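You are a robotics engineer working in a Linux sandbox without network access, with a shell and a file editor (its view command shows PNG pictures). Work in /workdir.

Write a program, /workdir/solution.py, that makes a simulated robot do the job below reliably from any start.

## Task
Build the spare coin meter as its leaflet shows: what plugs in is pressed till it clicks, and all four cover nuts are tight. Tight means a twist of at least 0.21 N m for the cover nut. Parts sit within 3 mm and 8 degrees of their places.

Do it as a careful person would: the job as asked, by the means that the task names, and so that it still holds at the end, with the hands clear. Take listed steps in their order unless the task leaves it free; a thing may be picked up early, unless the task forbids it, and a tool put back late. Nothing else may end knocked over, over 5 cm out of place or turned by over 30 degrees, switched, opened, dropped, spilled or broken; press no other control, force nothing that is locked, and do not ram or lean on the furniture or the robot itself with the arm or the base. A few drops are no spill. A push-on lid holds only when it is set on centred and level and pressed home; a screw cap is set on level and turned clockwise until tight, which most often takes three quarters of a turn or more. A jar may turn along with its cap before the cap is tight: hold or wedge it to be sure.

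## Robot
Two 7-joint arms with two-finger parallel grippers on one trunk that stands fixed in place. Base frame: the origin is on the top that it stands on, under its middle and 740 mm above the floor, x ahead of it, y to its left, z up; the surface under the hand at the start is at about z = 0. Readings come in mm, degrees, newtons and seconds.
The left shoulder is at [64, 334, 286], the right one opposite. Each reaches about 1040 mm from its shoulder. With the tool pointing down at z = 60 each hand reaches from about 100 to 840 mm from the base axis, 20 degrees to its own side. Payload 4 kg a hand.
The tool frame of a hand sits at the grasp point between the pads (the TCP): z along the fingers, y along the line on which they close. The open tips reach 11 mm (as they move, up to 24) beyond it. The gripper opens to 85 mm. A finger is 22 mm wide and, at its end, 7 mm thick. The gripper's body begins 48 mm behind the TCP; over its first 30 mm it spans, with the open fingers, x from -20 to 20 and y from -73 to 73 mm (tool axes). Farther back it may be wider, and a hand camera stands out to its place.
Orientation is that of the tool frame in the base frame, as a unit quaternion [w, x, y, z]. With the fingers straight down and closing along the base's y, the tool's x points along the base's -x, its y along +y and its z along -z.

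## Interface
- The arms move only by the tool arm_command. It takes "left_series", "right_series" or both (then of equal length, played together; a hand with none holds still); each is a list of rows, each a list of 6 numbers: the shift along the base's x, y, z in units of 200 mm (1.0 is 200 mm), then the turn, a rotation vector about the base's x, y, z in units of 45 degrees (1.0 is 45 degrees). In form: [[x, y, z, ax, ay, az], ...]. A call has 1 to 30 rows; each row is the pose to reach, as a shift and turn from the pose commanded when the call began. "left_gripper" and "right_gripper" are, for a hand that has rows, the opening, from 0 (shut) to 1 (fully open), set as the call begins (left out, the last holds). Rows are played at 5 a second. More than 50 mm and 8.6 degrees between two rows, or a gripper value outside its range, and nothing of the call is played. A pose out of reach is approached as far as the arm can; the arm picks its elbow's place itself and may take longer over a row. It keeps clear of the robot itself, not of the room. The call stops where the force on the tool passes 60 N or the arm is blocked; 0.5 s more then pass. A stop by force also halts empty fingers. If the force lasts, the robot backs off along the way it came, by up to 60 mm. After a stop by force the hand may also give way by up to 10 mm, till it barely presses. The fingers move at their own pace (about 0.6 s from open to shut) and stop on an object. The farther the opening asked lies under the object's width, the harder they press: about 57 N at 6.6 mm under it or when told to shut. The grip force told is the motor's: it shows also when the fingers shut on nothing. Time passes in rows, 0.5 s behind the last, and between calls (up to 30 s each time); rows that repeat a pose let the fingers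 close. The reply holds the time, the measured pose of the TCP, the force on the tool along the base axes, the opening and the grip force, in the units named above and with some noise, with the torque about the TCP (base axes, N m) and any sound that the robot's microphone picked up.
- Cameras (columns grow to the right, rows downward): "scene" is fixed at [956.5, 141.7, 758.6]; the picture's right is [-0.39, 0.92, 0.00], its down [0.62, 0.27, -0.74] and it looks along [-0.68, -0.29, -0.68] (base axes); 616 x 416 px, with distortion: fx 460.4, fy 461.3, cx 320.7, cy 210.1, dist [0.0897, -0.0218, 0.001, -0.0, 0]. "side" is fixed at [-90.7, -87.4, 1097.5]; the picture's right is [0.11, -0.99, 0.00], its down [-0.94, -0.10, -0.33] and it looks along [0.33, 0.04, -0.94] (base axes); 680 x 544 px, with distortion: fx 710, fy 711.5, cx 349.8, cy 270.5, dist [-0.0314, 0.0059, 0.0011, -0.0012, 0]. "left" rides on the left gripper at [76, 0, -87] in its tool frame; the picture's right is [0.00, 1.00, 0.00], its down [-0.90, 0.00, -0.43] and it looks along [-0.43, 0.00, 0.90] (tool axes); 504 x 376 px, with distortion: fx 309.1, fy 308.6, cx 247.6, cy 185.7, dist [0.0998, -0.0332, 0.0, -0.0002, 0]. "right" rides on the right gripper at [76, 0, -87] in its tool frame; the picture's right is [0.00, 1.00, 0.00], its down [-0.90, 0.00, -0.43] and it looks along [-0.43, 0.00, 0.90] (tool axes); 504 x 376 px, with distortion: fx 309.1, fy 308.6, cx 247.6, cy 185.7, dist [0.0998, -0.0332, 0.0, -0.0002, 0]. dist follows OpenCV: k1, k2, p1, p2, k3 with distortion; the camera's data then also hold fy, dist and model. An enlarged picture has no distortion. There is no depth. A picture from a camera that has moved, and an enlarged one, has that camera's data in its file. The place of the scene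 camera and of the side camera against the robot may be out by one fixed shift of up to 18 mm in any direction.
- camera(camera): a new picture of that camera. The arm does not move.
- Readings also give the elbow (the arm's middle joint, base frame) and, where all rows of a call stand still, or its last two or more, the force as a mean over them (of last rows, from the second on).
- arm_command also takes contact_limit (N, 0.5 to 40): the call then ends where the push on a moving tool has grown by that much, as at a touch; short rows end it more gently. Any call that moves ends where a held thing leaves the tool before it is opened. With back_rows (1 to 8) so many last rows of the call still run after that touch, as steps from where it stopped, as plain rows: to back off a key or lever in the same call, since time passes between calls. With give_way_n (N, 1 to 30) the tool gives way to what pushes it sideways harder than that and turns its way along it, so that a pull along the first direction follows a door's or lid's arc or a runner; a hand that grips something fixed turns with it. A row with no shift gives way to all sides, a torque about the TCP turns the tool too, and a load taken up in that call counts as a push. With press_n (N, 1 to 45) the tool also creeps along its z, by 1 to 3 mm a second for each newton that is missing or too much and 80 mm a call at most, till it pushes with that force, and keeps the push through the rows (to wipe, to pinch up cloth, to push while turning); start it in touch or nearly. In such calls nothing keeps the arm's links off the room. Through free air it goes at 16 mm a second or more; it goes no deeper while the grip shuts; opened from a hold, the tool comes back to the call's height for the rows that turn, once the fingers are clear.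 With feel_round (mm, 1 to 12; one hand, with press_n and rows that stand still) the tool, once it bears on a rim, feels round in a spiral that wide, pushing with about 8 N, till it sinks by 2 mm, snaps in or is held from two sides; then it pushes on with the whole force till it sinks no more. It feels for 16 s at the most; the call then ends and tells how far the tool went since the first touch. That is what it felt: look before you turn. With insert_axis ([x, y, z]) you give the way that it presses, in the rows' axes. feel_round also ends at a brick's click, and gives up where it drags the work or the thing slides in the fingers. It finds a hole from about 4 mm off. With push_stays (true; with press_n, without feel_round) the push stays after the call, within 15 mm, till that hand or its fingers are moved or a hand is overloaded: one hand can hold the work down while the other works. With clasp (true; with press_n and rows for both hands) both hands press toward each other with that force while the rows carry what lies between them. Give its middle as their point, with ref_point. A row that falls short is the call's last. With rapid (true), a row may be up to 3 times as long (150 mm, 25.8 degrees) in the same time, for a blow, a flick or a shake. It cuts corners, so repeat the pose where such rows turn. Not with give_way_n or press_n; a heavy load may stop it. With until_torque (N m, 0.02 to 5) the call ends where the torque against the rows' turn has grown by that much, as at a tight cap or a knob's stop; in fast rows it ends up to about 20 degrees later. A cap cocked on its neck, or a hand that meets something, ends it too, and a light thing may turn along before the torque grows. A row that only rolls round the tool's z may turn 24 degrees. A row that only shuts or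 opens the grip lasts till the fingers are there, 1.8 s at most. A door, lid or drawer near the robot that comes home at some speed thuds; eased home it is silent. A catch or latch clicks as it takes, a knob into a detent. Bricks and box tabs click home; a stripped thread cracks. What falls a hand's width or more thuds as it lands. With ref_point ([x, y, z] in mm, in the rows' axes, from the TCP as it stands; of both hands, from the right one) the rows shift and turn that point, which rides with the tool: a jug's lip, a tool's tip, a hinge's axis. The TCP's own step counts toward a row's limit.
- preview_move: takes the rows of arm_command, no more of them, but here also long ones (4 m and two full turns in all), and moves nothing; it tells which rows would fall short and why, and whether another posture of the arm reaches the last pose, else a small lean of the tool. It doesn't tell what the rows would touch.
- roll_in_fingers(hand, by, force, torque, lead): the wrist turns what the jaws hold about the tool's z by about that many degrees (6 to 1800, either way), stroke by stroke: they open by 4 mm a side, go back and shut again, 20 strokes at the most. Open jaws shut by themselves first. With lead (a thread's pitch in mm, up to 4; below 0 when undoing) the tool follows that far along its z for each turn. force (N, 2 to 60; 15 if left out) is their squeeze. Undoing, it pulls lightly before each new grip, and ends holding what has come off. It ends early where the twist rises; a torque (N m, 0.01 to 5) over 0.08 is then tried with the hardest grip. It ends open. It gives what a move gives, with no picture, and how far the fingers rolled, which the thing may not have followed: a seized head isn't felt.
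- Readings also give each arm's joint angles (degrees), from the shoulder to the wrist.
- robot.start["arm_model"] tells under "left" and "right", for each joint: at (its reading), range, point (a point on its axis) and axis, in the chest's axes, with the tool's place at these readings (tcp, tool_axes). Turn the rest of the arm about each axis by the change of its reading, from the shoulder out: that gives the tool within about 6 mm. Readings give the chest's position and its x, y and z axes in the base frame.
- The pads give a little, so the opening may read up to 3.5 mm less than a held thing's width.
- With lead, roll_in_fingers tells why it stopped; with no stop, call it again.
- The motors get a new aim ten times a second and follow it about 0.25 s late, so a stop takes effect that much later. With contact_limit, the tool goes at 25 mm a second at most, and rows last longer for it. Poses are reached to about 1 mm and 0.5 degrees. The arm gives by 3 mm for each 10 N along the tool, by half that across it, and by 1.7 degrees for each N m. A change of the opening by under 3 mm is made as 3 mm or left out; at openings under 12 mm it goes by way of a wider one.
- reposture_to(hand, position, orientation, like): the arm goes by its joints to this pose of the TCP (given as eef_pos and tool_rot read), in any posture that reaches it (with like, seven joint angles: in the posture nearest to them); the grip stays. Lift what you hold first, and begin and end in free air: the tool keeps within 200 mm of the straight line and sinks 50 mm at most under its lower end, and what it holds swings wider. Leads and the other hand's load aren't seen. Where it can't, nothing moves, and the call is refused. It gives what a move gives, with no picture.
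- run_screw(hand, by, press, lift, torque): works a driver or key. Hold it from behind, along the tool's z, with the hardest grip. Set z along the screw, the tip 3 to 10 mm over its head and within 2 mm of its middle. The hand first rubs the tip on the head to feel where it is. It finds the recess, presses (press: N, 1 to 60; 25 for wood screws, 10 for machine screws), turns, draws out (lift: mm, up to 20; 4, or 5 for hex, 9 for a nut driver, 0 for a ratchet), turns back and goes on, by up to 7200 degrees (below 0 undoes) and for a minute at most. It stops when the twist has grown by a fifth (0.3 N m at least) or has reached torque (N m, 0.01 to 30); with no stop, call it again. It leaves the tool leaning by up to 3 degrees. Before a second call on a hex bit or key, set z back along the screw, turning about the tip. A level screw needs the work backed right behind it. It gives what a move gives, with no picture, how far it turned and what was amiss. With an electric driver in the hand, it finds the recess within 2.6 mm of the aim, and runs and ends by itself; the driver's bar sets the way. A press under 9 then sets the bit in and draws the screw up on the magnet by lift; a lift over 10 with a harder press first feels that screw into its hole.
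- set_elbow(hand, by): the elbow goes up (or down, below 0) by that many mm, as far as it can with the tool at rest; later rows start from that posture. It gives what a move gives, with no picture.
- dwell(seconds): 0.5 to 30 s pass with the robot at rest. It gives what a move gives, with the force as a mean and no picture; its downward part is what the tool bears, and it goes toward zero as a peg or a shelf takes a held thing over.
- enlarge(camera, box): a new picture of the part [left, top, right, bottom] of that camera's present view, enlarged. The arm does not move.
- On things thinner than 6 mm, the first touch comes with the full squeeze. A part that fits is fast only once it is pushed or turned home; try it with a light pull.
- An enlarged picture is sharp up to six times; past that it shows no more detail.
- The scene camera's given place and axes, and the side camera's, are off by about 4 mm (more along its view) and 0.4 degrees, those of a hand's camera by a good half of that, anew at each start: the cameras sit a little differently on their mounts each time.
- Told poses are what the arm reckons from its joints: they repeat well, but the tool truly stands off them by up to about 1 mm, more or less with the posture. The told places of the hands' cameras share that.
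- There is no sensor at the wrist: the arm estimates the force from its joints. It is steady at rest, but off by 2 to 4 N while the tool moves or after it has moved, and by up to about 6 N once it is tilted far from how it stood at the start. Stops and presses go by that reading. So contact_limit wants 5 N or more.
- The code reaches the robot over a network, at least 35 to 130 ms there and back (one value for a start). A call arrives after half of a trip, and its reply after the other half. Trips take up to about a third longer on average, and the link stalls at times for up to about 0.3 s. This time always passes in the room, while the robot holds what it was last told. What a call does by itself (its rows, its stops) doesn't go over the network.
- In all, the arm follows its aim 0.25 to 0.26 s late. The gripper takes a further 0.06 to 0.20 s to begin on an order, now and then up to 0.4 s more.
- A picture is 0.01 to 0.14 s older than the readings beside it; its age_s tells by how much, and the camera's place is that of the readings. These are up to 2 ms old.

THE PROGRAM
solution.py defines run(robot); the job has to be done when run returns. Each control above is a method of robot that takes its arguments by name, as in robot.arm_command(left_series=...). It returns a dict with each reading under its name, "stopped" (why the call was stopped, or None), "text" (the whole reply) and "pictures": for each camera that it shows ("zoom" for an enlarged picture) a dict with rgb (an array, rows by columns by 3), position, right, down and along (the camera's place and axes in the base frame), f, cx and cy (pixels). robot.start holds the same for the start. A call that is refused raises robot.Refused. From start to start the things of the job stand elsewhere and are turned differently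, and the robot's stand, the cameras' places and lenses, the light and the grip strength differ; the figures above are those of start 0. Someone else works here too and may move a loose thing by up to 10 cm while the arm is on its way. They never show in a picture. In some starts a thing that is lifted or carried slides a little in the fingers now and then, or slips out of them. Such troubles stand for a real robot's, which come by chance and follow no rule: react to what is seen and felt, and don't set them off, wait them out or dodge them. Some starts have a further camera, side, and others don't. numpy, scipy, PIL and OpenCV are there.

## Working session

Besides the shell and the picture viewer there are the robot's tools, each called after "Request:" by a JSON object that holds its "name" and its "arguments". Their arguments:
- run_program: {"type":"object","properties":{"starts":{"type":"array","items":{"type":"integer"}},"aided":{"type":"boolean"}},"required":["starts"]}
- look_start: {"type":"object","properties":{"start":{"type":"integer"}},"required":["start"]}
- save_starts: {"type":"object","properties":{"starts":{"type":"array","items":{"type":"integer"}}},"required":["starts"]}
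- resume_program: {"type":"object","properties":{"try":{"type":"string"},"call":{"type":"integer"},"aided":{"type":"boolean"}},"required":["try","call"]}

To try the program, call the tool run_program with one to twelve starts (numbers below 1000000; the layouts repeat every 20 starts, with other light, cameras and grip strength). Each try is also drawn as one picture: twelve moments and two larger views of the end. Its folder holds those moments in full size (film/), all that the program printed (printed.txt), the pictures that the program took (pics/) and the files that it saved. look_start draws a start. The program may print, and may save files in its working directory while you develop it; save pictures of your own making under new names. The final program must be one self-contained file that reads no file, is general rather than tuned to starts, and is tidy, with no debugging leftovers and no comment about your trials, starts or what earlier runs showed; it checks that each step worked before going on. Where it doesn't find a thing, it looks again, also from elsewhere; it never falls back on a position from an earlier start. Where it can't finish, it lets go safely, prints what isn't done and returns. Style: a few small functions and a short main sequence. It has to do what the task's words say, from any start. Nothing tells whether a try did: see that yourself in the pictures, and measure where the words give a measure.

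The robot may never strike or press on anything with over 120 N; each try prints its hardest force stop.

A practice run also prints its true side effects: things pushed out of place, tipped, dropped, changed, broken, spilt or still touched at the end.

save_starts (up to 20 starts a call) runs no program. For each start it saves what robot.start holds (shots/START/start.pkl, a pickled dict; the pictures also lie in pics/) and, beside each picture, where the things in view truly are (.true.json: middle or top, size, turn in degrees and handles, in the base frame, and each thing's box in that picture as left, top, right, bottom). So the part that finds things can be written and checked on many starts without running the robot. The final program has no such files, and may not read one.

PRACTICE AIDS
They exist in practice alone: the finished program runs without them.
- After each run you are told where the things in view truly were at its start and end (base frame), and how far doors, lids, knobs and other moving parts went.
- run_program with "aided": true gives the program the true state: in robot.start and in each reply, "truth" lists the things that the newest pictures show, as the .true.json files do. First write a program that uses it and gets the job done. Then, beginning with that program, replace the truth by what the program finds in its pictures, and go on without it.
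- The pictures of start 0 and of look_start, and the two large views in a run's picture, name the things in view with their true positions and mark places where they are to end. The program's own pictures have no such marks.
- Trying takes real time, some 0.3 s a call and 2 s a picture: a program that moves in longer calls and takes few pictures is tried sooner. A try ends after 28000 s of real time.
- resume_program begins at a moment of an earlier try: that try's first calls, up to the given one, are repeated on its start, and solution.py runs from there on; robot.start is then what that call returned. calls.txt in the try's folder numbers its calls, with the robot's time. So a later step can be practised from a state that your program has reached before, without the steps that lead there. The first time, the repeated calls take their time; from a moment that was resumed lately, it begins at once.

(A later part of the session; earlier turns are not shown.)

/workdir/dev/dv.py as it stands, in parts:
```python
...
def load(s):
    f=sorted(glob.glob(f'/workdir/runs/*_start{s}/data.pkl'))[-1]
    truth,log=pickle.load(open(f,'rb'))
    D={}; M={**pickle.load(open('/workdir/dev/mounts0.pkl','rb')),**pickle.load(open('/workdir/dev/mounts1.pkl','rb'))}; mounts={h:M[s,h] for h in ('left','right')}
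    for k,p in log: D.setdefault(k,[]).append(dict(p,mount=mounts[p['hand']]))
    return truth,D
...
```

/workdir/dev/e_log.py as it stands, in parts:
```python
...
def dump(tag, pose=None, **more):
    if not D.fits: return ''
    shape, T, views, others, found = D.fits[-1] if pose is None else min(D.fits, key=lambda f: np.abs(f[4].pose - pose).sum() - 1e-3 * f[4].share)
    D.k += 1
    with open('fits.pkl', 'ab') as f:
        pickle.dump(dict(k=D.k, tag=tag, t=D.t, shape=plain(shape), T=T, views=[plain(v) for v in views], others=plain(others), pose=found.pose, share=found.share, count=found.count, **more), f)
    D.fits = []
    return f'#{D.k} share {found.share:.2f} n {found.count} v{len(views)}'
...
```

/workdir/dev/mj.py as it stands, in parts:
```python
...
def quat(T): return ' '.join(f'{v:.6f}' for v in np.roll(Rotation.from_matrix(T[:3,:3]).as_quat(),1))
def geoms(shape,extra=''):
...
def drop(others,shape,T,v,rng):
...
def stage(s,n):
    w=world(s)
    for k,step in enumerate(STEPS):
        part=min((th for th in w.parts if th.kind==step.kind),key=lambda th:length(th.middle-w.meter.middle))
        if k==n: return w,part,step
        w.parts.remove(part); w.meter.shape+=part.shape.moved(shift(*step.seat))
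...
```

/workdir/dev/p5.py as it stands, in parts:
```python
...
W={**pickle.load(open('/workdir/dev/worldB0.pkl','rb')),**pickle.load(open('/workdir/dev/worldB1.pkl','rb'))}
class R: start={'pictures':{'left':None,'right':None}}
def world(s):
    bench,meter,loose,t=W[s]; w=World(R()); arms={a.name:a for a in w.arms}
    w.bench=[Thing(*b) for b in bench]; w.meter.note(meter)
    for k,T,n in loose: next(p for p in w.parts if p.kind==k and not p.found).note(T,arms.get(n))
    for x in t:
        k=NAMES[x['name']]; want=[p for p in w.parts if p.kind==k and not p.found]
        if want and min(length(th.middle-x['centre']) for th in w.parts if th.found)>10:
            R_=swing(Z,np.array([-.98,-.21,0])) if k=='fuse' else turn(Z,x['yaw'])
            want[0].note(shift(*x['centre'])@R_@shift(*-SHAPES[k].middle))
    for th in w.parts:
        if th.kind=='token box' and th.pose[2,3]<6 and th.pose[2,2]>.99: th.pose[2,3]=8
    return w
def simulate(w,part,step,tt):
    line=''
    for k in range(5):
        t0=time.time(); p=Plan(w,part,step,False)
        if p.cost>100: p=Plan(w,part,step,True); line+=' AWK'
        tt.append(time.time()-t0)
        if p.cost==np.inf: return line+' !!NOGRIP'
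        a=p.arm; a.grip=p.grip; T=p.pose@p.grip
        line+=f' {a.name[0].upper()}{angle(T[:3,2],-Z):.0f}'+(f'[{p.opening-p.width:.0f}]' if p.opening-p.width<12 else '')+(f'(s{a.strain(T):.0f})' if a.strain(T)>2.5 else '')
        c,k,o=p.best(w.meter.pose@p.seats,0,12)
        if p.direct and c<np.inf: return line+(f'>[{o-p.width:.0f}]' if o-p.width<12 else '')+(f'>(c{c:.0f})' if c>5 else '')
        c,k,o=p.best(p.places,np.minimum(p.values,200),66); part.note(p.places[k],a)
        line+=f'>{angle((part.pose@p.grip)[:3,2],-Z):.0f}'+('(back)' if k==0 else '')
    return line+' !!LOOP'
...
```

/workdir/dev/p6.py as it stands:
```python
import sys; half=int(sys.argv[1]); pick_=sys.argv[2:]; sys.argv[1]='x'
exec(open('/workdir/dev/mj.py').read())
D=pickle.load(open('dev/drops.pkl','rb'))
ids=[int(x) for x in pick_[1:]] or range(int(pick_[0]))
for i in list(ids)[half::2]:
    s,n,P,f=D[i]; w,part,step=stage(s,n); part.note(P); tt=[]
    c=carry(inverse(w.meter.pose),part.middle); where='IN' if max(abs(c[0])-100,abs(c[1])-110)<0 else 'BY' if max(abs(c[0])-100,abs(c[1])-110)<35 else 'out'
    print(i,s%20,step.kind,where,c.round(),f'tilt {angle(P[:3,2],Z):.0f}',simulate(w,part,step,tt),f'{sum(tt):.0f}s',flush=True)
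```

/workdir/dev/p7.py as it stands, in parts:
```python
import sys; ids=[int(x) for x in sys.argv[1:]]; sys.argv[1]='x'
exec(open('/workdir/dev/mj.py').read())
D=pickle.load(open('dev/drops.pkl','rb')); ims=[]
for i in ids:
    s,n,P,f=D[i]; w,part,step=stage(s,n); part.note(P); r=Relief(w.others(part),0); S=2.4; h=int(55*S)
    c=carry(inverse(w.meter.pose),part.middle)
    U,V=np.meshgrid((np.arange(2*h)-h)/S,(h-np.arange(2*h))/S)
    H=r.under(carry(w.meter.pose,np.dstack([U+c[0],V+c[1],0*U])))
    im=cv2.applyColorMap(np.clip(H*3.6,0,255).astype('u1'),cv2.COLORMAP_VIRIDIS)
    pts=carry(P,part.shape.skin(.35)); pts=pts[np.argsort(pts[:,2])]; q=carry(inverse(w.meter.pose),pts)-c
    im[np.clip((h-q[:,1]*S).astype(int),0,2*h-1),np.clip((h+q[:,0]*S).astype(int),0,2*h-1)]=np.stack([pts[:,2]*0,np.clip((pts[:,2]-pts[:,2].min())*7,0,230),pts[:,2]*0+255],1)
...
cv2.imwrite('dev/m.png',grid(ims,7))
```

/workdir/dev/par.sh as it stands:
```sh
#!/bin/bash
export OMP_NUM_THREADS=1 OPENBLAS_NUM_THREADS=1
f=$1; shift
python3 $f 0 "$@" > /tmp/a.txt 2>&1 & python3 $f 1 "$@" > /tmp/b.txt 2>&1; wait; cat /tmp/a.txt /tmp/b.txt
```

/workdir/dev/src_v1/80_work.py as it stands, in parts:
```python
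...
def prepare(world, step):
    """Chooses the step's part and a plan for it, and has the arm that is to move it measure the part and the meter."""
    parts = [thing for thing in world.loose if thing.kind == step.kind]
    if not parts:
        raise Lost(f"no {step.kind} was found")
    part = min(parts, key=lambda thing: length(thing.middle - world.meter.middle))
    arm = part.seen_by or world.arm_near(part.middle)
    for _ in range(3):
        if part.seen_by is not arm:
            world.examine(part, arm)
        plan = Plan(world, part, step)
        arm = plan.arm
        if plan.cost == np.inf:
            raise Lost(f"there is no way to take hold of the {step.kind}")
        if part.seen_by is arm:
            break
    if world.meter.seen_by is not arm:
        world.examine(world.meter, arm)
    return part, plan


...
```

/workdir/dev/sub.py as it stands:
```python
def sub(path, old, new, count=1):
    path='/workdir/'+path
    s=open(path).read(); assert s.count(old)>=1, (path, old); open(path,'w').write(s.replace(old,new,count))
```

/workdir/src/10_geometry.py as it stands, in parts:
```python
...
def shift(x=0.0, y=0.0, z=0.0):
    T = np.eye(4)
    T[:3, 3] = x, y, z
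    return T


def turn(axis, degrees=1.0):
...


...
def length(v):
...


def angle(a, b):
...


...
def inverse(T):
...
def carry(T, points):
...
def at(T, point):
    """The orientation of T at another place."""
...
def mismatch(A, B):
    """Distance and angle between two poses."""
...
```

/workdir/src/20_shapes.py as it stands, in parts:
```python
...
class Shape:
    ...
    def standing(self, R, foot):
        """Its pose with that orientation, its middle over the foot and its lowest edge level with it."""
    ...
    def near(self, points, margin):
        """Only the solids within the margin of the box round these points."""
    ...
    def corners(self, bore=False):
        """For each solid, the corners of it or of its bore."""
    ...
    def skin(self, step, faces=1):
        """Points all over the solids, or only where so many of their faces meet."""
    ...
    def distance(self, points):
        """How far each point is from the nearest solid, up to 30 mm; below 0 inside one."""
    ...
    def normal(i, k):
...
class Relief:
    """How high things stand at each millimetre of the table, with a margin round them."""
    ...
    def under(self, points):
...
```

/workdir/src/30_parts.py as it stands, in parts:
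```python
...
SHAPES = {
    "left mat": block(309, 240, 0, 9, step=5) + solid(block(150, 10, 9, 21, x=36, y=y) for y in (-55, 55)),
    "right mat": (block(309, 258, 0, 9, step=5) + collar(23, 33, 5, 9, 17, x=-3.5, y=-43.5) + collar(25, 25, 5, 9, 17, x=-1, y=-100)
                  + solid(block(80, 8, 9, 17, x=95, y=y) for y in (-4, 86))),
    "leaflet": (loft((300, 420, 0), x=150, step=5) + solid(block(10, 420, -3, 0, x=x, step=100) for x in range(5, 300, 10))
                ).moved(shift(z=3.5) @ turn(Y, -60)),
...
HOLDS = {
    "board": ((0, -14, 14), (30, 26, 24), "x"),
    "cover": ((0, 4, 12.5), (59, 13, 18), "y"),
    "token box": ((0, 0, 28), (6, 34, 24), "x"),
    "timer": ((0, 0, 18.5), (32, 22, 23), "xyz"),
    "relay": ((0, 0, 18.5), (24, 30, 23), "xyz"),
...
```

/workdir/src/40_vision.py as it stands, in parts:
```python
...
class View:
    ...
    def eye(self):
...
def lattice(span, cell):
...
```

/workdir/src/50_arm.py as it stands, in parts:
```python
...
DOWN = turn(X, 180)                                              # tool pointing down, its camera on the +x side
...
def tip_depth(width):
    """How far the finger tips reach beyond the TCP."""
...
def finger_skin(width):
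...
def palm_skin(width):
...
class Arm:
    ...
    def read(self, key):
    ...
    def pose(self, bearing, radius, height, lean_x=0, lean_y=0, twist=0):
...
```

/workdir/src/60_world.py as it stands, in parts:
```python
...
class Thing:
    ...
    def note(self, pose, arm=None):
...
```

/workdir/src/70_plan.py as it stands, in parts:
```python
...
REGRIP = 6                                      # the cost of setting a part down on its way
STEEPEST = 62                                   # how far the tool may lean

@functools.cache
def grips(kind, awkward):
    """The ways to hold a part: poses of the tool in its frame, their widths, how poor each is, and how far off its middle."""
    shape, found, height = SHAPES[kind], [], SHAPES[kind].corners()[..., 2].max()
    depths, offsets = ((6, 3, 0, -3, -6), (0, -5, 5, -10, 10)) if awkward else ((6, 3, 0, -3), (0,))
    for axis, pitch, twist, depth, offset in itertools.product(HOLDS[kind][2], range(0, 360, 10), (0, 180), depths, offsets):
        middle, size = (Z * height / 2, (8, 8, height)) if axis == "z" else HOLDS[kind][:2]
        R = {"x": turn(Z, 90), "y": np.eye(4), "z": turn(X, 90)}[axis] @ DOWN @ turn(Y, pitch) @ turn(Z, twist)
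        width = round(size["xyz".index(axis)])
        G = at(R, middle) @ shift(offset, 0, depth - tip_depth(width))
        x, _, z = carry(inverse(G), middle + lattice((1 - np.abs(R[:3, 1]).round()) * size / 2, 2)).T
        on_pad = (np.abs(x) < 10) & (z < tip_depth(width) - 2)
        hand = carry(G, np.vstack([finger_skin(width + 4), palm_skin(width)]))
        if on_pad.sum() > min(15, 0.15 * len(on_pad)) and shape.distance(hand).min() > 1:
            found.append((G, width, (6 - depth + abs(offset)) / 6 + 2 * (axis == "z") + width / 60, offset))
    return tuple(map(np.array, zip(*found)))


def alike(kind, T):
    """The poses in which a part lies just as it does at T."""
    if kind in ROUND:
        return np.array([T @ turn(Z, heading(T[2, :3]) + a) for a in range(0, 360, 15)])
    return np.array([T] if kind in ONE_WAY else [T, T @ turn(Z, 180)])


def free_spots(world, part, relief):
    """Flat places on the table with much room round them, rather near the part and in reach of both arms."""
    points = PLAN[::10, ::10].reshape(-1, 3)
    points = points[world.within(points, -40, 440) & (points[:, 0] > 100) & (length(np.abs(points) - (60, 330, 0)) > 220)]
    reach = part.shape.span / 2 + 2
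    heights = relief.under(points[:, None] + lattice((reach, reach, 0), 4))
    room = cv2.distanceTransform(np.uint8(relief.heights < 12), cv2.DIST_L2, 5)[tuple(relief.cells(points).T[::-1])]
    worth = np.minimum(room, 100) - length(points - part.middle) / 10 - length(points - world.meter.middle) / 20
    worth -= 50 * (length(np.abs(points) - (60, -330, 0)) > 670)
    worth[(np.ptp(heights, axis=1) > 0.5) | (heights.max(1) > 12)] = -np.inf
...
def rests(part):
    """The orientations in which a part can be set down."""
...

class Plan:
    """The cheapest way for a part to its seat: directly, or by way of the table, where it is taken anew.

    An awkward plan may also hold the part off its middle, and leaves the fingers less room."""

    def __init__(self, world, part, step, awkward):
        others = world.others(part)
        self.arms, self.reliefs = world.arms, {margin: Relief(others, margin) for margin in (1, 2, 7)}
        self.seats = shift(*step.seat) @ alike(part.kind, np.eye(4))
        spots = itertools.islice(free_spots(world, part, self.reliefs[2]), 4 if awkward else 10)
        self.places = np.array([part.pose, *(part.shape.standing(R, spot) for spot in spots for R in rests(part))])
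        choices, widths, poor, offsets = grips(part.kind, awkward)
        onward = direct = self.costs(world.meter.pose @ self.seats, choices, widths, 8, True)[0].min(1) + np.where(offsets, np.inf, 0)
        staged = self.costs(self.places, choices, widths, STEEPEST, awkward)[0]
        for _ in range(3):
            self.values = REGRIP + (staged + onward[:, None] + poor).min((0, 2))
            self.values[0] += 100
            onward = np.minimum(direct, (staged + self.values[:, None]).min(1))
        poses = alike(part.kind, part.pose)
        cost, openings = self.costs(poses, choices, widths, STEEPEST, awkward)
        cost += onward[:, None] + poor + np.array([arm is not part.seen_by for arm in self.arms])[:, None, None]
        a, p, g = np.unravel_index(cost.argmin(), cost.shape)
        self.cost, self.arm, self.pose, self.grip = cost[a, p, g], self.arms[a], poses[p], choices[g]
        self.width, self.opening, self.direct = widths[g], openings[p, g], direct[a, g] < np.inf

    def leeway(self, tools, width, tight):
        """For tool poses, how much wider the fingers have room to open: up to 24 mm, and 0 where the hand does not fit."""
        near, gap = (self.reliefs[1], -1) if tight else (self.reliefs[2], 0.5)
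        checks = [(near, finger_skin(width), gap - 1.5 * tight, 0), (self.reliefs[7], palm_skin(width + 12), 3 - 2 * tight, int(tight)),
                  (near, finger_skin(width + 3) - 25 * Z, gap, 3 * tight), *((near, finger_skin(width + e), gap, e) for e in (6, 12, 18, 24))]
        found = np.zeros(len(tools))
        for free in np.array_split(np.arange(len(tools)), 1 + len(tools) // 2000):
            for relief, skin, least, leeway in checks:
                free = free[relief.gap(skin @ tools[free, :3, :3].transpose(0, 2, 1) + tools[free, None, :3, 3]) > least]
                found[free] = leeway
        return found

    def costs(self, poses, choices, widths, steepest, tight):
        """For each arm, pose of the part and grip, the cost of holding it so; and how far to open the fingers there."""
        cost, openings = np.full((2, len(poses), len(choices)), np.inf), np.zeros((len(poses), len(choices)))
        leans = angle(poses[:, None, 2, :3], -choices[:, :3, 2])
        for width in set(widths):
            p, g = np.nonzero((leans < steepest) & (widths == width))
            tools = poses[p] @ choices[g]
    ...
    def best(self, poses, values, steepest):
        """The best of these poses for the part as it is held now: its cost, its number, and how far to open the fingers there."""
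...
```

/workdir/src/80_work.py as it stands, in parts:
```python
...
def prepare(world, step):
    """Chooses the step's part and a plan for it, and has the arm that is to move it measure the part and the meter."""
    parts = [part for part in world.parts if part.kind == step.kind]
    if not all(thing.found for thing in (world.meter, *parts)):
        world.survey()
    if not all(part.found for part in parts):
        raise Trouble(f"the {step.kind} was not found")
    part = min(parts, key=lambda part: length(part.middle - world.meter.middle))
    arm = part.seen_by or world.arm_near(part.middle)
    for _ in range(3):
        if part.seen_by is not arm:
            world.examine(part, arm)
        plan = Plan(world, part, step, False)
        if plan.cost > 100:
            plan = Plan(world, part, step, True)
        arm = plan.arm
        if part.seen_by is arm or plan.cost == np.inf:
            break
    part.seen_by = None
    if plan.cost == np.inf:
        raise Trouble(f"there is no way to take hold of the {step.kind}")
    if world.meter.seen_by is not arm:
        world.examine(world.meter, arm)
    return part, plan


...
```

View /workdir/dev/m.png

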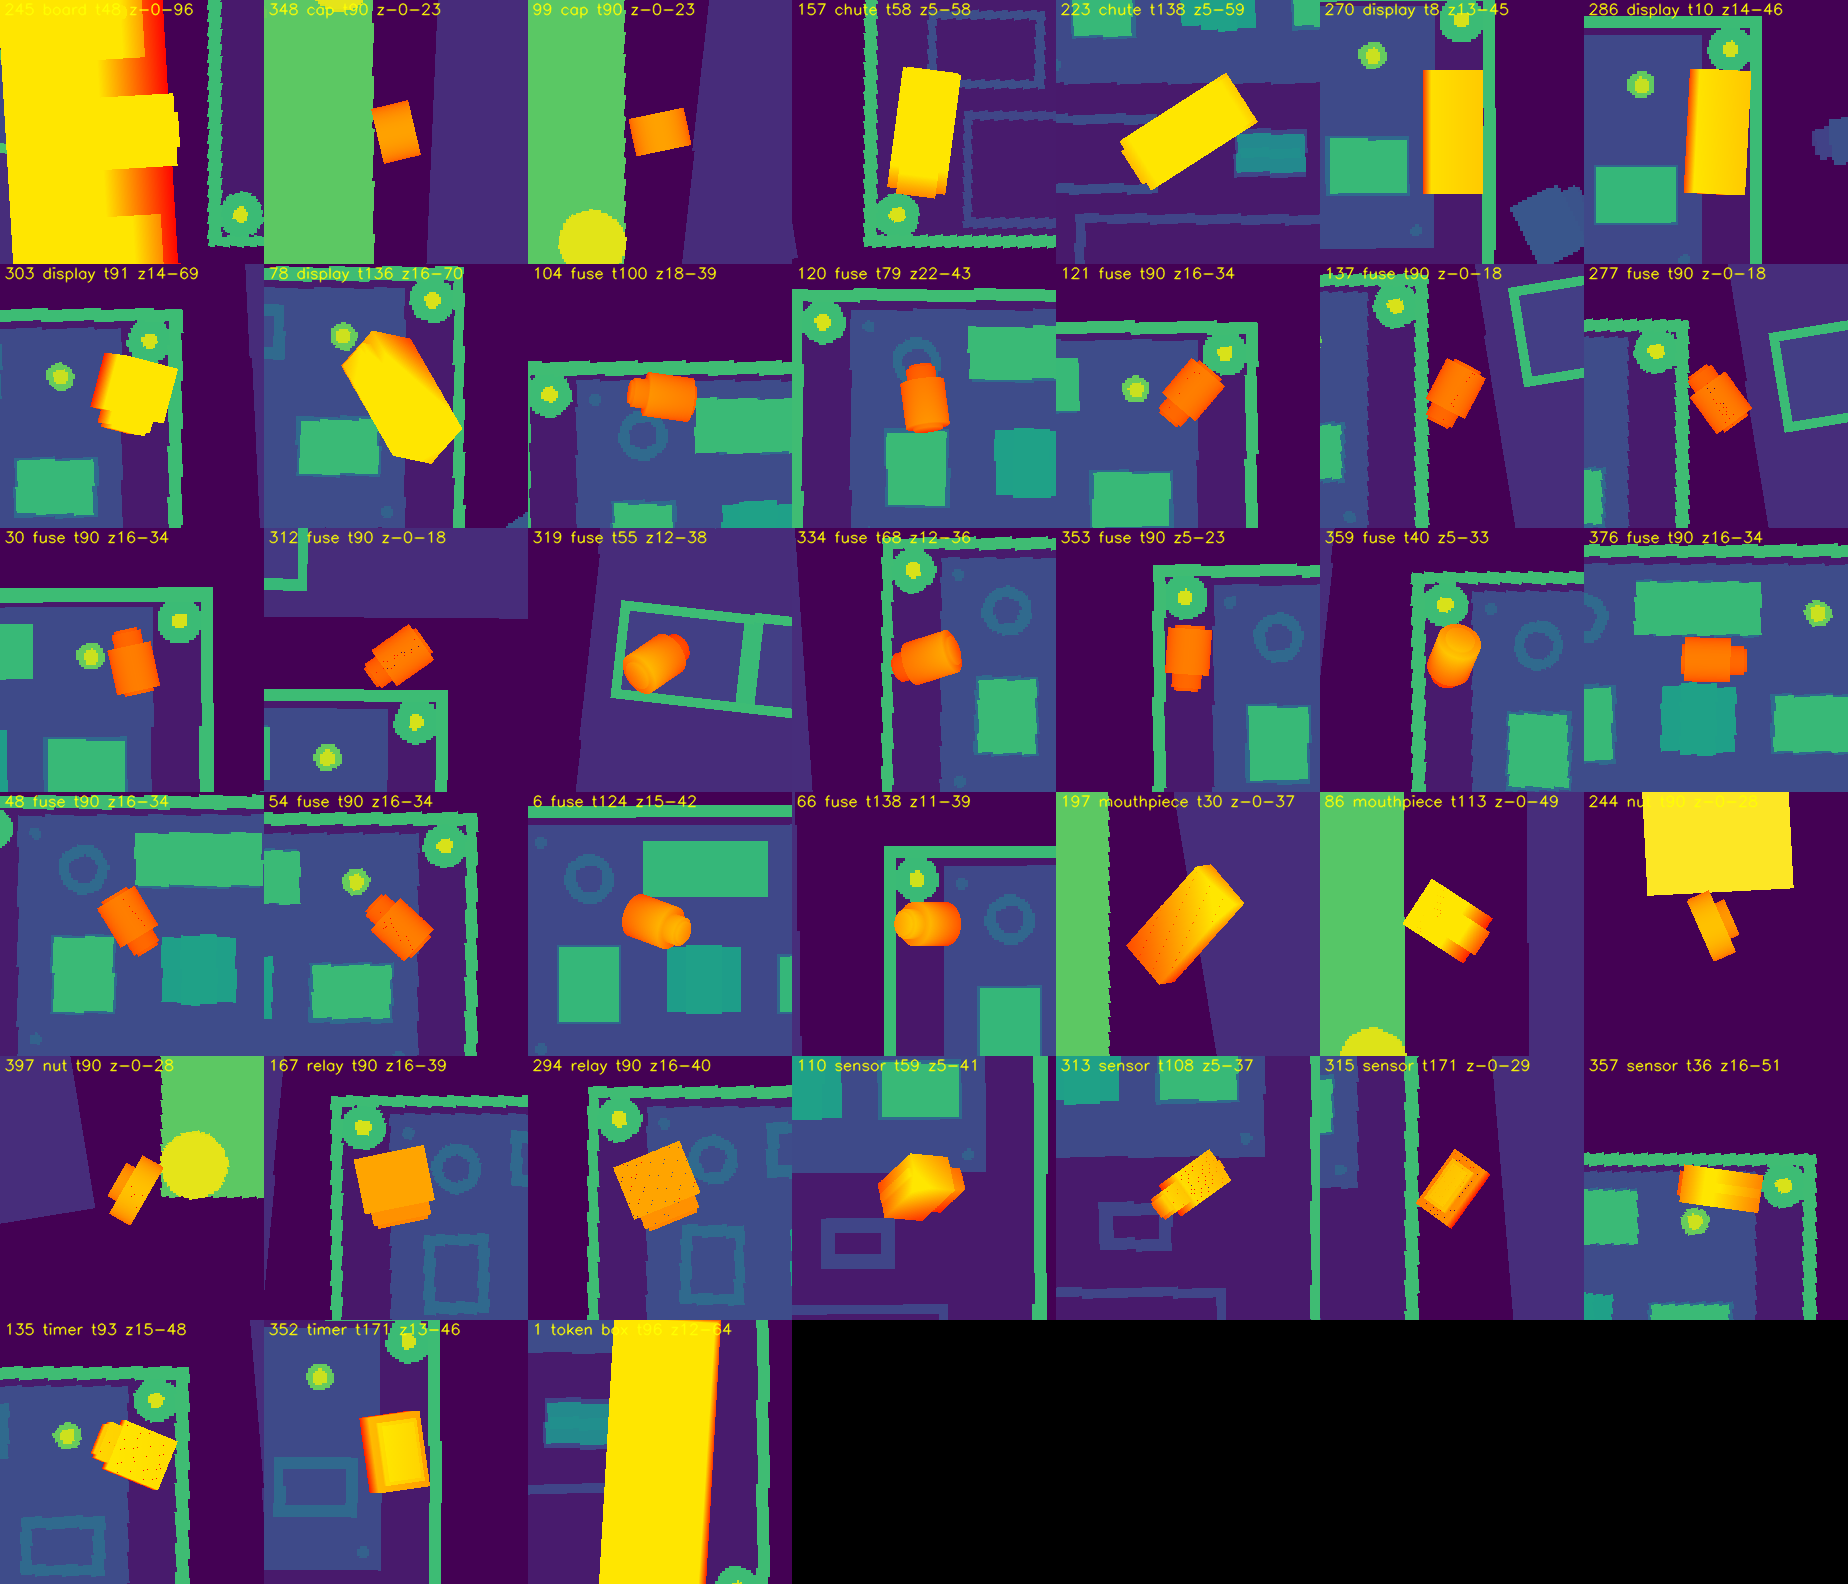

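```bash
cd /workdir; cat > dev/mj2.py <<'E'
import sys; ARGS=sys.argv[1:]; sys.argv[1:]=['x']
exec(open('/workdir/dev/mj.py').read())
D=pickle.load(open('/workdir/dev/drops.pkl','rb'))
def rig(others,shape,P,T,opening,fr=.6):
    tip=tip_depth(opening)
    fin=lambda s:f'''<body name="f{s}" pos="0 {s*opening/2000} 0" gravcomp="1"><joint name="j{s}" type="slide" axis="0 {-s} 0" damping="200" armature=".3"/>
      <geom type="box" size=".011 .0035 .01875" pos="0 {s*.0035} {(tip-18.75)/1000}" friction="1 .01 .0002" contype="2" conaffinity="1"/><geom type="box" size=".0075 .0035 .019" pos="0 {s*.0105} {(tip-25.5)/1000}" contype="2" conaffinity="1"/></body>'''
    T0=T@shift(z=-30)
    xml=f'''<mujoco><option timestep="0.001" cone="elliptic" impratio="10" integrator="implicitfast"/><default><geom friction="{fr} 0.004 0.0002" condim="6" solref="0.004 1" solimp=".95 .99 .001" density="1200"/></default><worldbody>
    <geom type="box" size=".45 .7 .01" pos=".3 0 -.01"/>{geoms(others.near(P[None,:3,3],140))}
    <body pos="{" ".join(str(x/1000) for x in P[:3,3])}" quat="{quat(P)}"><freejoint/>{geoms(shape)}</body>
    <body pos="{" ".join(str(x/1000) for x in T0[:3,3])}" gravcomp="1"><inertial pos="0 0 0" mass="2" diaginertia=".01 .01 .01"/>
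    {"".join(f'<joint name="{n}" type="slide" axis="{a}" damping="200"/>' for n,a in zip("xyz",("1 0 0","0 1 0","0 0 1")))}<body quat="{quat(T)}">{fin(1)}{fin(-1)}</body></body></worldbody>
    <equality><joint joint1="j1" joint2="j-1" solref=".003 1"/></equality>
    <actuator>{"".join(f'<position joint="{n}" kp="{k}"/>' for n,k in zip("xyz",(6000,6000,3300)))}<position joint="j1" kp="20000" forcerange="-80 80"/></actuator></mujoco>'''
    m=mujoco.MjModel.from_xml_string(xml); return m,mujoco.MjData(m)
def go(m,d,target,secs):
    a=d.ctrl.copy(); n=int(secs*50)
    for k in range(n): d.ctrl[:]=a+(np.array(target)/1000-a)*(k+1)/n; mujoco.mj_step(m,d,20)
def pose_of(d):
    P=shift(*d.qpos[:3]*1000); P[:3,:3]=Rotation.from_quat(np.roll(d.qpos[3:7],-1)).as_matrix(); return P
def try_pinch(others,shape,P,T,opening,rng):
    T=shift(*rng.normal(0,.5,3))@T
    m,d=rig(others,shape,P,T,opening,rng.uniform(.4,.8)); down=30*T[:3,2]
    go(m,d,[*down,0],1); go(m,d,[*down,0],.2)
    if length(d.qpos[7:10]*1000-down)>4: return 'blocked',pose_of(d)
    go(m,d,[*down,opening/2],opening/140); go(m,d,[*down,opening/2],.4)
    go(m,d,[*down+70*Z,opening/2],.8); go(m,d,[*down+70*Z,opening/2],.5)
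    Q=pose_of(d)
    return ('held' if carry(Q,shape.middle)[2]-carry(P,shape.middle)[2]>50 else 'lost'),Q
E
cat > dev/p8.py <<'E'
exec(open('/workdir/dev/mj2.py').read())
def features(part,R,offset,reach,points):
    x,y,z=carry(inverse(R),points).T; tip=z.min()+reach
    beyond=np.maximum(np.abs(x-offset)-11,z-tip)
    if (beyond<-1).sum()<5: return
    low,high=y[beyond<0].min(),y[beyond<0].max()
    a,b=(beyond<0)&(y<low+.7),(beyond<0)&(y>high-.7)
    xz=np.stack([x,z],1)
    gap=np.maximum(0,np.maximum(xz[a].min(0)-xz[b].max(0),xz[b].min(0)-xz[a].max(0)))
    w=high-low
    if w>76 or w<3: return
    wide=lambda e:(low-y[beyond<e].min(),y[beyond<e].max()-high)
    deep=w-np.ptp(y[beyond<-3]) if (beyond<-3).any() else w
    T=at(R,part.middle)@shift(offset,(low+high)/2,tip-tip_depth(w))
    return T,dict(w=w,gx=gap[0]/w,gz=gap[1]/w,s3=max(wide(3)),s3sum=sum(wide(3)),s6sum=sum(wide(6)),deep=deep,bite=min(-beyond[a].min(),-beyond[b].min()),offset=abs(offset),reach=reach,tip=tip,frac=(beyond<0).mean())
rng=np.random.default_rng(int(ARGS[0])); out=[]; t0=time.time()
while time.time()-t0<float(ARGS[1]):
    i=rng.integers(400); s,n,P,f=D[i]; w,part,step=stage(s,n); part.note(P)
    if step.kind in ('board','cover'): continue
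    others=w.others(part); p=Plan.__new__(Plan); p.reliefs={m:Relief(others,m) for m in (1,2,7)}
    points=carry(P,part.shape.skin(part.shape.span/30))-part.middle; k=0
    for _ in range(300):
        R=turn(Z,rng.uniform(0,180))@DOWN@turn(X,rng.choice([0,0,-20,20]))@turn(Y,rng.choice([0,0,0,-20,20,-40,40]))
        r=features(part,R,rng.choice([0,0,4,-4,8,-8,12,-12]),rng.uniform(5,28),points)
        if r is None or r[1]['s3sum']>5: continue
        T,F=r; wd=int(np.ceil(F['w'])); lee=p.leeway(T[None],wd,True)[0]
        if lee>0:
            res,Q=try_pinch(others,part.shape,P,T,wd+max(3+lee/2,4),rng); out.append(dict(F,res=res,kind=step.kind,i=i,lee=lee,turn=mismatch(P,Q)[1])); k+=1
            if k==8: break
pickle.dump(out,open(f'dev/pinch{ARGS[0]}.pkl','wb')); print(len(out),collections.Counter(o['res'] for o in out))
E
dev/par.sh dev/p8.py 300
```

```text
Traceback (most recent call last):
  File "/workdir/dev/p8.py", line 18, in <module>
    i=rng.integers(400); s,n,P,f=D[i]; w,part,step=stage(s,n); part.note(P)
                                                   ~~~~~^^^^^
  File "<string>", line 26, in stage
  File "<string>", line 6, in world
TypeError: 'numpy.ndarray' object is not callable
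Traceback (most recent call last):
  File "/workdir/dev/p8.py", line 18, in <module>
    i=rng.integers(400); s,n,P,f=D[i]; w,part,step=stage(s,n); part.note(P)
                                                   ~~~~~^^^^^
  File "<string>", line 26, in stage
  File "<string>", line 6, in world
TypeError: 'numpy.ndarray' object is not callable
```

```bash
cd /workdir && sed -i 's/^class R:/class NoRobot:/; s/World(R())/World(NoRobot())/' dev/p5.py && dev/par.sh dev/p8.py 300 && cat > dev/p9.py <<'E'
import pickle,numpy as np
O=pickle.load(open('dev/pinch0.pkl','rb'))+pickle.load(open('dev/pinch1.pkl','rb'))
ok=np.array([o['res']=='held' for o in O])
for k in ('gx','gz','s3','s3sum','s6sum','deep','bite','offset','reach','frac','lee'):
    v=np.array([o[k] for o in O]); e=np.unique(np.quantile(v,[0,.2,.4,.6,.8,.9,1]))
    print(k,' '.join(f'{a:.2f}:{ok[(v>=a)&(v<=b)].mean():.2f}' for a,b in zip(e,e[1:])))
for kind in {o['kind'] for o in O}: m=np.array([o['kind']==kind for o in O]); print(kind,m.sum(),ok[m].mean().round(2))
E
python3 dev/p9.py
```

```text
2776 Counter({'held': 1874, 'lost': 859, 'blocked': 43})
2836 Counter({'held': 1912, 'lost': 881, 'blocked': 43})
gx 0.00:0.65 0.07:0.64 0.22:0.73 0.33:0.83
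gz 0.00:0.67 0.01:0.47 0.05:0.88
s3 0.00:0.88 0.00:0.80 0.45:0.68 1.13:0.60 1.93:0.47 2.61:0.35
s3sum 0.00:0.88 0.00:0.82 0.55:0.72 1.37:0.60 2.60:0.41 3.61:0.30
s6sum 0.00:0.89 0.00:0.79 0.83:0.70 2.24:0.60 4.26:0.50 5.81:0.31
deep 0.00:0.98 0.37:0.92 1.43:0.80 2.94:0.47 6.15:0.21 9.17:0.20
bite 0.00:0.38 0.62:0.46 1.28:0.70 2.20:0.86 4.30:0.97 6.65:0.98
offset 0.00:0.67 4.00:0.67 8.00:0.68
reach 5.00:0.38 7.95:0.52 10.93:0.74 14.33:0.84 18.98:0.86 22.32:0.90
frac 0.00:0.44 0.13:0.55 0.20:0.68 0.27:0.78 0.39:0.88 0.49:0.95
lee 1.00:0.66 6.00:0.68
display 440 0.65
timer 710 0.78
sensor 668 0.73
mouthpiece 208 0.76
nut 1236 0.6
relay 686 0.71
fuse 520 0.49
chute 508 0.73
token box 339 0.75
cap 297 0.64
```

```bash
cd /workdir && cp -r src dev/src_v2 && cat > /tmp/ed.py <<'E'
exec(open('/workdir/dev/sub.py').read())
f='src/70_plan.py'
s=open(f).read()
a=s.index('@functools.cache\ndef grips'); b=s.index('def alike')
s=s[:a]+'''@functools.cache
def grips(kind):
    """The proper ways to hold a part: poses of the tool in its frame, their widths, and how poor each is."""
    shape, found, height = SHAPES[kind], [], SHAPES[kind].corners()[..., 2].max()
    for axis, pitch, twist, depth in itertools.product(HOLDS[kind][2], range(0, 360, 10), (0, 180), (6, 3, 0, -3)):
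        middle, size = (Z * height / 2, (8, 8, height)) if axis == "z" else HOLDS[kind][:2]
        R = {"x": turn(Z, 90), "y": np.eye(4), "z": turn(X, 90)}[axis] @ DOWN @ turn(Y, pitch) @ turn(Z, twist)
        width = round(size["xyz".index(axis)])
        G = at(R, middle) @ shift(z=depth - tip_depth(width))
        x, _, z = carry(inverse(G), middle + lattice((1 - np.abs(R[:3, 1]).round()) * size / 2, 2)).T
        on_pad = (np.abs(x) < 10) & (z < tip_depth(width) - 2)
        hand = carry(G, np.vstack([finger_skin(width + 4), palm_skin(width)]))
        if on_pad.sum() > min(15, 0.15 * len(on_pad)) and shape.distance(hand).min() > 1:
            found.append((G, width, (6 - depth) / 6 + 2 * (axis == "z") + width / 60))
    return tuple(map(np.array, zip(*found)))


def pinches(part):
    """Like grips, the rough ways to take a part as it lies: wherever it does not taper much between the pads."""
    points, found = carry(part.pose, part.shape.skin(min(part.shape.span / 30, 3))), []
    for yaw, roll, pitch in itertools.product(range(0, 180, 10), (0, -20, 20), (0, -20, 20, -40, 40)):
        T = at(turn(Z, yaw) @ DOWN @ turn(X, roll) @ turn(Y, pitch), part.middle)
        x, y, z = carry(inverse(T), points).T
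        for offset, tip in itertools.product(range(-12, 13, 4), z.min() + np.arange(6, 34, 3)):
            inside = np.minimum(11 - np.abs(x - offset), tip - z)
            held, well_held = y[inside > 0], y[inside > 3]
            if len(well_held) and np.ptp(held) < min(np.ptp(well_held) + 4, 76):
                width = int(np.ptp(held)) + 1
                G = inverse(part.pose) @ T @ shift(offset, (held.min() + held.max()) / 2, tip - tip_depth(width))
                found += [(G @ turn(Z, a), width, 4 * (np.ptp(held) - np.ptp(well_held)) + abs(offset) / 4 + 30 / (tip - z.min())) for a in (0, 180)]
    return tuple(map(np.array, zip(*found)))


'''+s[b:]
a=s.index('class Plan'); b=s.index('    def leeway')
s=s[:a]+'''class Plan:
    """The cheapest way for a part to its seat: directly, or by way of the table, where it is taken anew.

    Where no proper grip fits, the plan is a rough one that only brings the part out to a free place."""

    def __init__(self, world, part, step):
        others = world.others(part)
        self.part, self.arms, self.reliefs = part, world.arms, {margin: Relief(others, margin) for margin in (1, 2, 7)}
        self.seats, self.rough = shift(*step.seat) @ alike(part.kind, np.eye(4)), False
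        spots = list(itertools.islice(free_spots(world, part, self.reliefs[2]), 10))
        self.places = np.array([part.pose, *(part.shape.standing(R, spot) for spot in spots for R in rests(part))])
        choices, widths, poor = grips(part.kind)
        onward = direct = self.costs(world.meter.pose @ self.seats, choices, widths, 8, True)[0].min(1)
        staged = self.costs(self.places, choices, widths, STEEPEST, False)[0]
        for _ in range(3):
            self.values = REGRIP + (staged + onward[:, None] + poor).min((0, 2))
            self.values[0] += 100
            onward = np.minimum(direct, (staged + self.values[:, None]).min(1))
        self.direct = direct[self.choose(alike(part.kind, part.pose), choices, widths, onward + poor)] < np.inf
        if self.cost > 100:
            self.rough, self.direct = True, False
            turns = [turn(Z, yaw) @ at(part.pose, 0) for yaw in range(0, 360, 30)]
            self.places = np.array([part.shape.standing(R, spot) for spot in spots for R in turns])
            self.values = np.arange(len(self.places)) / 12
            self.choose(part.pose[None], *pinches(part))

    def choose(self, poses, choices, widths, more):
        """Settles on the arm and the grip with the least cost, given what more each will cost. Gives their numbers."""
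        cost, openings = self.costs(poses, choices, widths, STEEPEST, self.rough)
        cost += more[..., None, :] + np.array([arm is not self.part.seen_by for arm in self.arms])[:, None, None]
        a, p, g = np.unravel_index(cost.argmin(), cost.shape)
        self.cost, self.arm, self.pose = cost[a, p, g], self.arms[a], poses[p]
        self.grip, self.width, self.opening = choices[g], widths[g], openings[p, g]
        return a, g

'''+s[b:]
s=s.replace('''        checks = [(near, finger_skin(width), gap - 1.5 * tight, 0),''','''        checks = [(near, finger_skin(max(width - 12 * self.rough, 0)), gap - 1.5 * tight, 0),''')
open(f,'w').write(s)
f='src/80_work.py'
sub(f,'''        plan = Plan(world, part, step, False)
        if plan.cost > 100:
            plan = Plan(world, part, step, True)
''','''        plan = Plan(world, part, step)
''')
f='dev/p5.py'
sub(f,'''p=Plan(w,part,step,False)
        if p.cost>100: p=Plan(w,part,step,True); line+=' AWK\'''','''p=Plan(w,part,step)
        if p.rough: line+=f' AWK{p.cost:.0f}\'''')
E
python3 /tmp/ed.py; cat > dev/p10.py <<'E'
# closed loop with my physics for rough pinches
exec(open('/workdir/dev/mj2.py').read())
ids=[int(x) for x in ARGS[1:]]; rng=np.random.default_rng(0)
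for i in ids[int(ARGS[0])::2]:
    s,n,P,f=D[i]; w,part,step=stage(s,n); part.note(P); line=''; t0=time.time()
    for k in range(5):
        p=Plan(w,part,step); others=w.others(part)
        if p.cost==np.inf: line+=' !!NOGRIP'; break
        if not p.rough: line+=f' ok{p.cost:.0f}'; break
        T=p.pose@p.grip; res,Q=try_pinch(others,part.shape,part.pose,T,p.opening,rng)
        line+=f' [{p.cost:.0f} lean{angle(T[:3,2],-Z):.0f} w{p.width}+{p.opening-p.width:.0f} {res}]'
        if res=='held':
            p.arm.grip=p.grip; c,k,o=p.best(p.places,p.values,66)
            if c==np.inf: line+=' !!NOPLACE'; break
            R=p.places[k]@inverse(part.pose)@Q; foot=carry(p.places[k],part.shape.middle); foot[2]=p.reliefs[2].under(foot)+1
            Q=drop(others,part.shape,part.shape.standing(at(R,0),foot),np.zeros(3),rng)
        part.note(Q)
    else: line+=' !!LOOP'
    print(i,s%20,step.kind,line,f'{time.time()-t0:.0f}s',flush=True)
E
grep AWK dev/p6_a.txt | cut -d' ' -f1 | sort -n > dev/awk_ids.txt; (dev/par.sh dev/p10.py $(cat dev/awk_ids.txt) > /tmp/p10.txt 2>&1 &); sleep 500; cat /tmp/a.txt /tmp/b.txt | sort -k3,3 | cut -c1-170
```

```text
                             ~~~~~~^^^^^^^^^^^^^^^^^^^^^^
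                     ~~~~~~~~~~^^^^^^^^^^^^^^^^^^^^^^^^^^^^^^^^^^^^^^^^^^^^^^^^^^^^^^^^^^^^^^^^^^^^
                  ~~~~~^^^^^^^^^^^^^^^^
    p.arm.grip=p.grip; c,k,o=p.best(p.places,p.values,66)
    cost, openings = self.costs(poses, self.arm.grip[None], np.array([self.width]), steepest, True)
    leans = angle(poses[:, None, 2, :3], -choices[:, :3, 2])
230 10 cap  [5 lean20 w28+15 held] ok29 4s
348 8 cap  [11 lean20 w27+6 held] ok25 4s
99 19 cap  [6 lean20 w19+15 lost] [8 lean20 w18+15 lost] [8 lean40 w24+15 lost] [8 lean20 w17+9 held] ok17 13s
125 5 chute  [3 lean0 w55+15 held] ok26 7s
157 17 chute  [7 lean0 w25+15 held] [4 lean20 w39+15 held] [3 lean20 w43+15 held] [3 lean20 w43+15 held] [3 lean20 w43+15 held] !!LOOP 26s
159 19 chute  [7 lean44 w47+15 held] ok25 7s
223 3 chute  [3 lean0 w55+15 held] ok28 9s
31 11 chute  [3 lean0 w41+15 held] ok16 10s
67 7 chute  [7 lean0 w57+6 held] ok16 8s
115 15 display  [7 lean20 w23+15 held] ok9 4s
249 9 display  [5 lean0 w57+15 held] ok30 7s
270 10 display  [9 lean28 w57+6 held] ok12 5s
298 18 display  [8 lean0 w52+9 held] ok8 4s
64 4 display  [3 lean0 w60+15 lost] [4 lean0 w33+15 held] ok18 13s
76 16 display  [5 lean20 w31+15 held] ok30 8s
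78 18 display  [8 lean28 w24+15 held] ok34 8s
93 13 display  [9 lean20 w31+4 held] ok21 7s
104 4 fuse  !!NOGRIP 3s
109 9 fuse  [5 lean0 w30+15 held] ok23 5s
120 0 fuse  [9 lean0 w19+4 blocked] [9 lean0 w19+4 blocked] [9 lean0 w19+4 blocked] [9 lean0 w19+4 blocked] [9 lean0 w19+4 blocked] !!LOOP 15s
121 1 fuse  [27 lean20 w21+4 blocked] [27 lean20 w21+4 blocked] [27 lean20 w21+4 blocked] [27 lean20 w21+4 blocked] [27 lean20 w21+4 blocked] !!LOOP 15s
126 6 fuse  [11 lean40 w18+9 held] ok6 4s
137 17 fuse  [14 lean0 w29+12 held] ok31 5s
166 6 fuse  [11 lean0 w28+4 blocked] [11 lean0 w28+4 blocked] [11 lean0 w28+4 blocked] [11 lean0 w28+4 blocked] [11 lean0 w28+4 blocked] !!LOOP 16s
173 13 fuse  [10 lean0 w20+9 held] ok30 4s
174 14 fuse  [4 lean0 w25+15 held] ok22 5s
19 19 fuse  [6 lean0 w20+15 held] ok30 5s
198 18 fuse  [9 lean0 w19+4 blocked] [9 lean0 w19+4 blocked] [9 lean0 w19+4 blocked] [9 lean0 w19+4 blocked] [9 lean0 w19+4 blocked] !!LOOP 16s
222 2 fuse  [4 lean20 w26+15 held] ok31 5s
237 17 fuse  [7 lean20 w19+9 held] ok23 5s
247 7 fuse  [11 lean0 w28+6 held] ok22 5s
30 10 fuse  [15 lean0 w29+4 blocked] [15 lean0 w29+4 blocked] [15 lean0 w29+4 blocked] [15 lean0 w29+4 blocked] [15 lean0 w29+4 blocked] !!LOOP 15s
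302 2 fuse  [10 lean0 w27+4 blocked] [10 lean0 w27+4 held] ok38 9s
312 12 fuse  [12 lean0 w29+15 lost] [11 lean0 w29+15 lost] [11 lean0 w26+15 lost] [12 lean0 w25+15 lost] [11 lean0 w24+15 lost] !!LOOP 15s
319 19 fuse  !!NOGRIP 3s
334 14 fuse  [12 lean0 w26+4 held] ok21 5s
39 19 fuse  [6 lean20 w29+12 held] ok23 5s
48 8 fuse  !!NOGRIP 3s
54 14 fuse  [13 lean20 w29+4 blocked] [13 lean20 w29+4 blocked] [13 lean20 w29+4 blocked] [13 lean20 w29+4 blocked] [16 lean0 w28+4 blocked] !!LOOP 16s
6 6 fuse  !!NOGRIP 5s
66 6 fuse  [21 lean0 w19+4 blocked] [21 lean0 w19+4 blocked] [21 lean0 w19+4 blocked] [21 lean0 w19+4 blocked] [21 lean0 w19+4 blocked] !!LOOP 16s
  File "/workdir/dev/p10.py", line 13, in <module>
  File "/workdir/src/70_plan.py", line 123, in costs
  File "/workdir/src/70_plan.py", line 135, in best
IndexError: too many indices for array: array is 1-dimensional, but 3 were indexed
197 17 mouthpiece  [4 lean0 w53+15 lost] ok15 4s
86 6 mouthpiece  [5 lean0 w32+15 held] ok4 5s
100 0 nut  [6 lean20 w28+15 held] ok4 3s
11 11 nut  [4 lean0 w28+15 held] [5 lean20 w28+15 held] [5 lean20 w28+15 held] [5 lean20 w28+15 held] [5 lean20 w28+15 held] !!LOOP 15s
155 15 nut  [4 lean0 w28+15 held] [5 lean0 w28+15 held] [5 lean0 w28+15 held] [5 lean0 w28+15 held] [5 lean0 w28+15 held] !!LOOP 15s
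16 16 nut  [5 lean20 w28+15 held] [5 lean0 w28+15 held] [5 lean0 w28+15 held] [5 lean0 w28+15 held] [5 lean0 w28+15 held] !!LOOP 15s
204 4 nut  [5 lean20 w28+15 held] [5 lean0 w28+15 held] [5 lean0 w28+15 held] [5 lean0 w28+15 held] [5 lean0 w28+15 held] !!LOOP 16s
205 5 nut  [5 lean40 w28+15 held] [5 lean0 w28+15 held] [5 lean0 w28+15 held] [5 lean0 w28+15 held] [5 lean0 w28+15 held] !!LOOP 15s
213 13 nut  [5 lean20 w28+15 held] [5 lean0 w28+15 held] [5 lean0 w28+15 held] [5 lean0 w28+15 held] [5 lean0 w28+15 held] !!LOOP 16s
214 14 nut  [5 lean0 w28+15 held] [4 lean0 w28+15 held] [4 lean0 w28+15 held] [4 lean0 w28+15 held] [4 lean0 w28+15 held] !!LOOP 15s
219 19 nut  [5 lean0 w28+15 held] [5 lean20 w28+15 held] [5 lean20 w28+15 held] [5 lean20 w28+15 held] [5 lean20 w28+15 held] !!LOOP 16s
233 13 nut  [5 lean0 w28+15 held] [5 lean0 w28+15 held] [5 lean0 w28+15 held] [5 lean0 w28+15 held] [5 lean0 w28+15 held] !!LOOP 15s
236 16 nut  [6 lean0 w29+15 held] ok18 4s
244 4 nut  [6 lean28 w23+15 held] ok5 3s
3 3 nut  [7 lean20 w28+15 held] [5 lean0 w28+15 held] [5 lean20 w28+15 held] [5 lean0 w28+15 held] [5 lean0 w28+15 held] !!LOOP 16s
306 6 nut  [4 lean0 w28+15 held] [4 lean0 w28+15 held] [4 lean0 w28+15 held] [4 lean0 w28+15 held] [4 lean0 w28+15 held] !!LOOP 17s
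309 9 nut  [5 lean20 w28+15 held] [5 lean0 w28+15 held] [5 lean0 w28+15 held] [5 lean0 w28+15 held] [5 lean0 w28+15 held] !!LOOP 16s
33 13 nut  [5 lean20 w29+15 held] ok26 4s
42 2 nut  [6 lean20 w28+15 held] [4 lean0 w28+15 held] [4 lean0 w28+15 held] [4 lean0 w28+15 held] [4 lean0 w28+15 held] !!LOOP 16s
65 5 nut  [6 lean20 w28+15 held] [4 lean0 w28+15 held] [4 lean0 w28+15 held] [4 lean0 w28+15 held] [4 lean0 w28+15 held] !!LOOP 16s
72 12 nut  [4 lean0 w28+15 held] [4 lean0 w28+15 held] [4 lean0 w28+15 held] [4 lean0 w28+15 held] [4 lean0 w28+15 held] !!LOOP 16s
85 5 nut  [5 lean20 w28+15 held] ok18 4s
96 16 nut  [5 lean20 w28+15 held] [5 lean20 w28+15 held] [5 lean20 w28+15 held] [5 lean20 w28+15 held] [5 lean20 w28+15 held] !!LOOP 15s
Traceback (most recent call last):
167 7 relay  [7 lean20 w39+9 held] ok19 10s
51 11 relay  [5 lean40 w39+15 held] ok26 9s
81 1 relay  [10 lean0 w32+12 held] ok28 12s
110 10 sensor  [5 lean0 w36+15 held] ok16 6s
136 16 sensor  [4 lean20 w16+15 held] ok17 6s
138 18 sensor  [7 lean20 w33+15 held] ok17 6s
170 10 sensor  [7 lean0 w28+15 lost] [10 lean0 w28+4 blocked] [10 lean0 w28+4 blocked] [10 lean0 w28+4 blocked] [10 lean0 w28+4 blocked] !!LOOP 18s
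191 11 sensor  [4 lean0 w36+15 held] ok27 6s
193 13 sensor  [4 lean0 w36+15 held] ok26 6s
255 15 sensor  [4 lean20 w30+15 held] ok19 6s
266 6 sensor  [4 lean20 w18+15 held] ok15 7s
273 13 sensor  [5 lean0 w30+15 held] ok26 6s
285 5 sensor  [7 lean0 w28+15 held] ok26 6s
287 7 sensor  [4 lean0 w33+15 held] ok4 5s
315 15 sensor  [6 lean0 w33+15 held] ok43 8s
50 10 sensor  [4 lean0 w30+15 held] ok15 8s
52 12 sensor  [4 lean0 w35+15 held] ok27 6s
53 13 sensor  [6 lean20 w33+15 held] ok30 9s
62 2 sensor  [7 lean20 w30+15 held] ok17 6s
135 15 timer  [15 lean20 w23+4 blocked] [15 lean20 w23+4 blocked] [15 lean20 w23+4 blocked] [15 lean20 w23+4 blocked] [15 lean20 w23+4 blocked] !!LOOP 28s
149 9 timer  [4 lean0 w37+9 held] ok4 5s
164 4 timer  [7 lean0 w34+15 held] ok5 5s
183 3 timer  [4 lean0 w41+15 held] ok16 9s
1 1 token box  [6 lean20 w43+15 held] [4 lean0 w41+15 held] [4 lean0 w41+15 held] [3 lean0 w41+15 held] [3 lean0 w41+15 held] !!LOOP 10s
```

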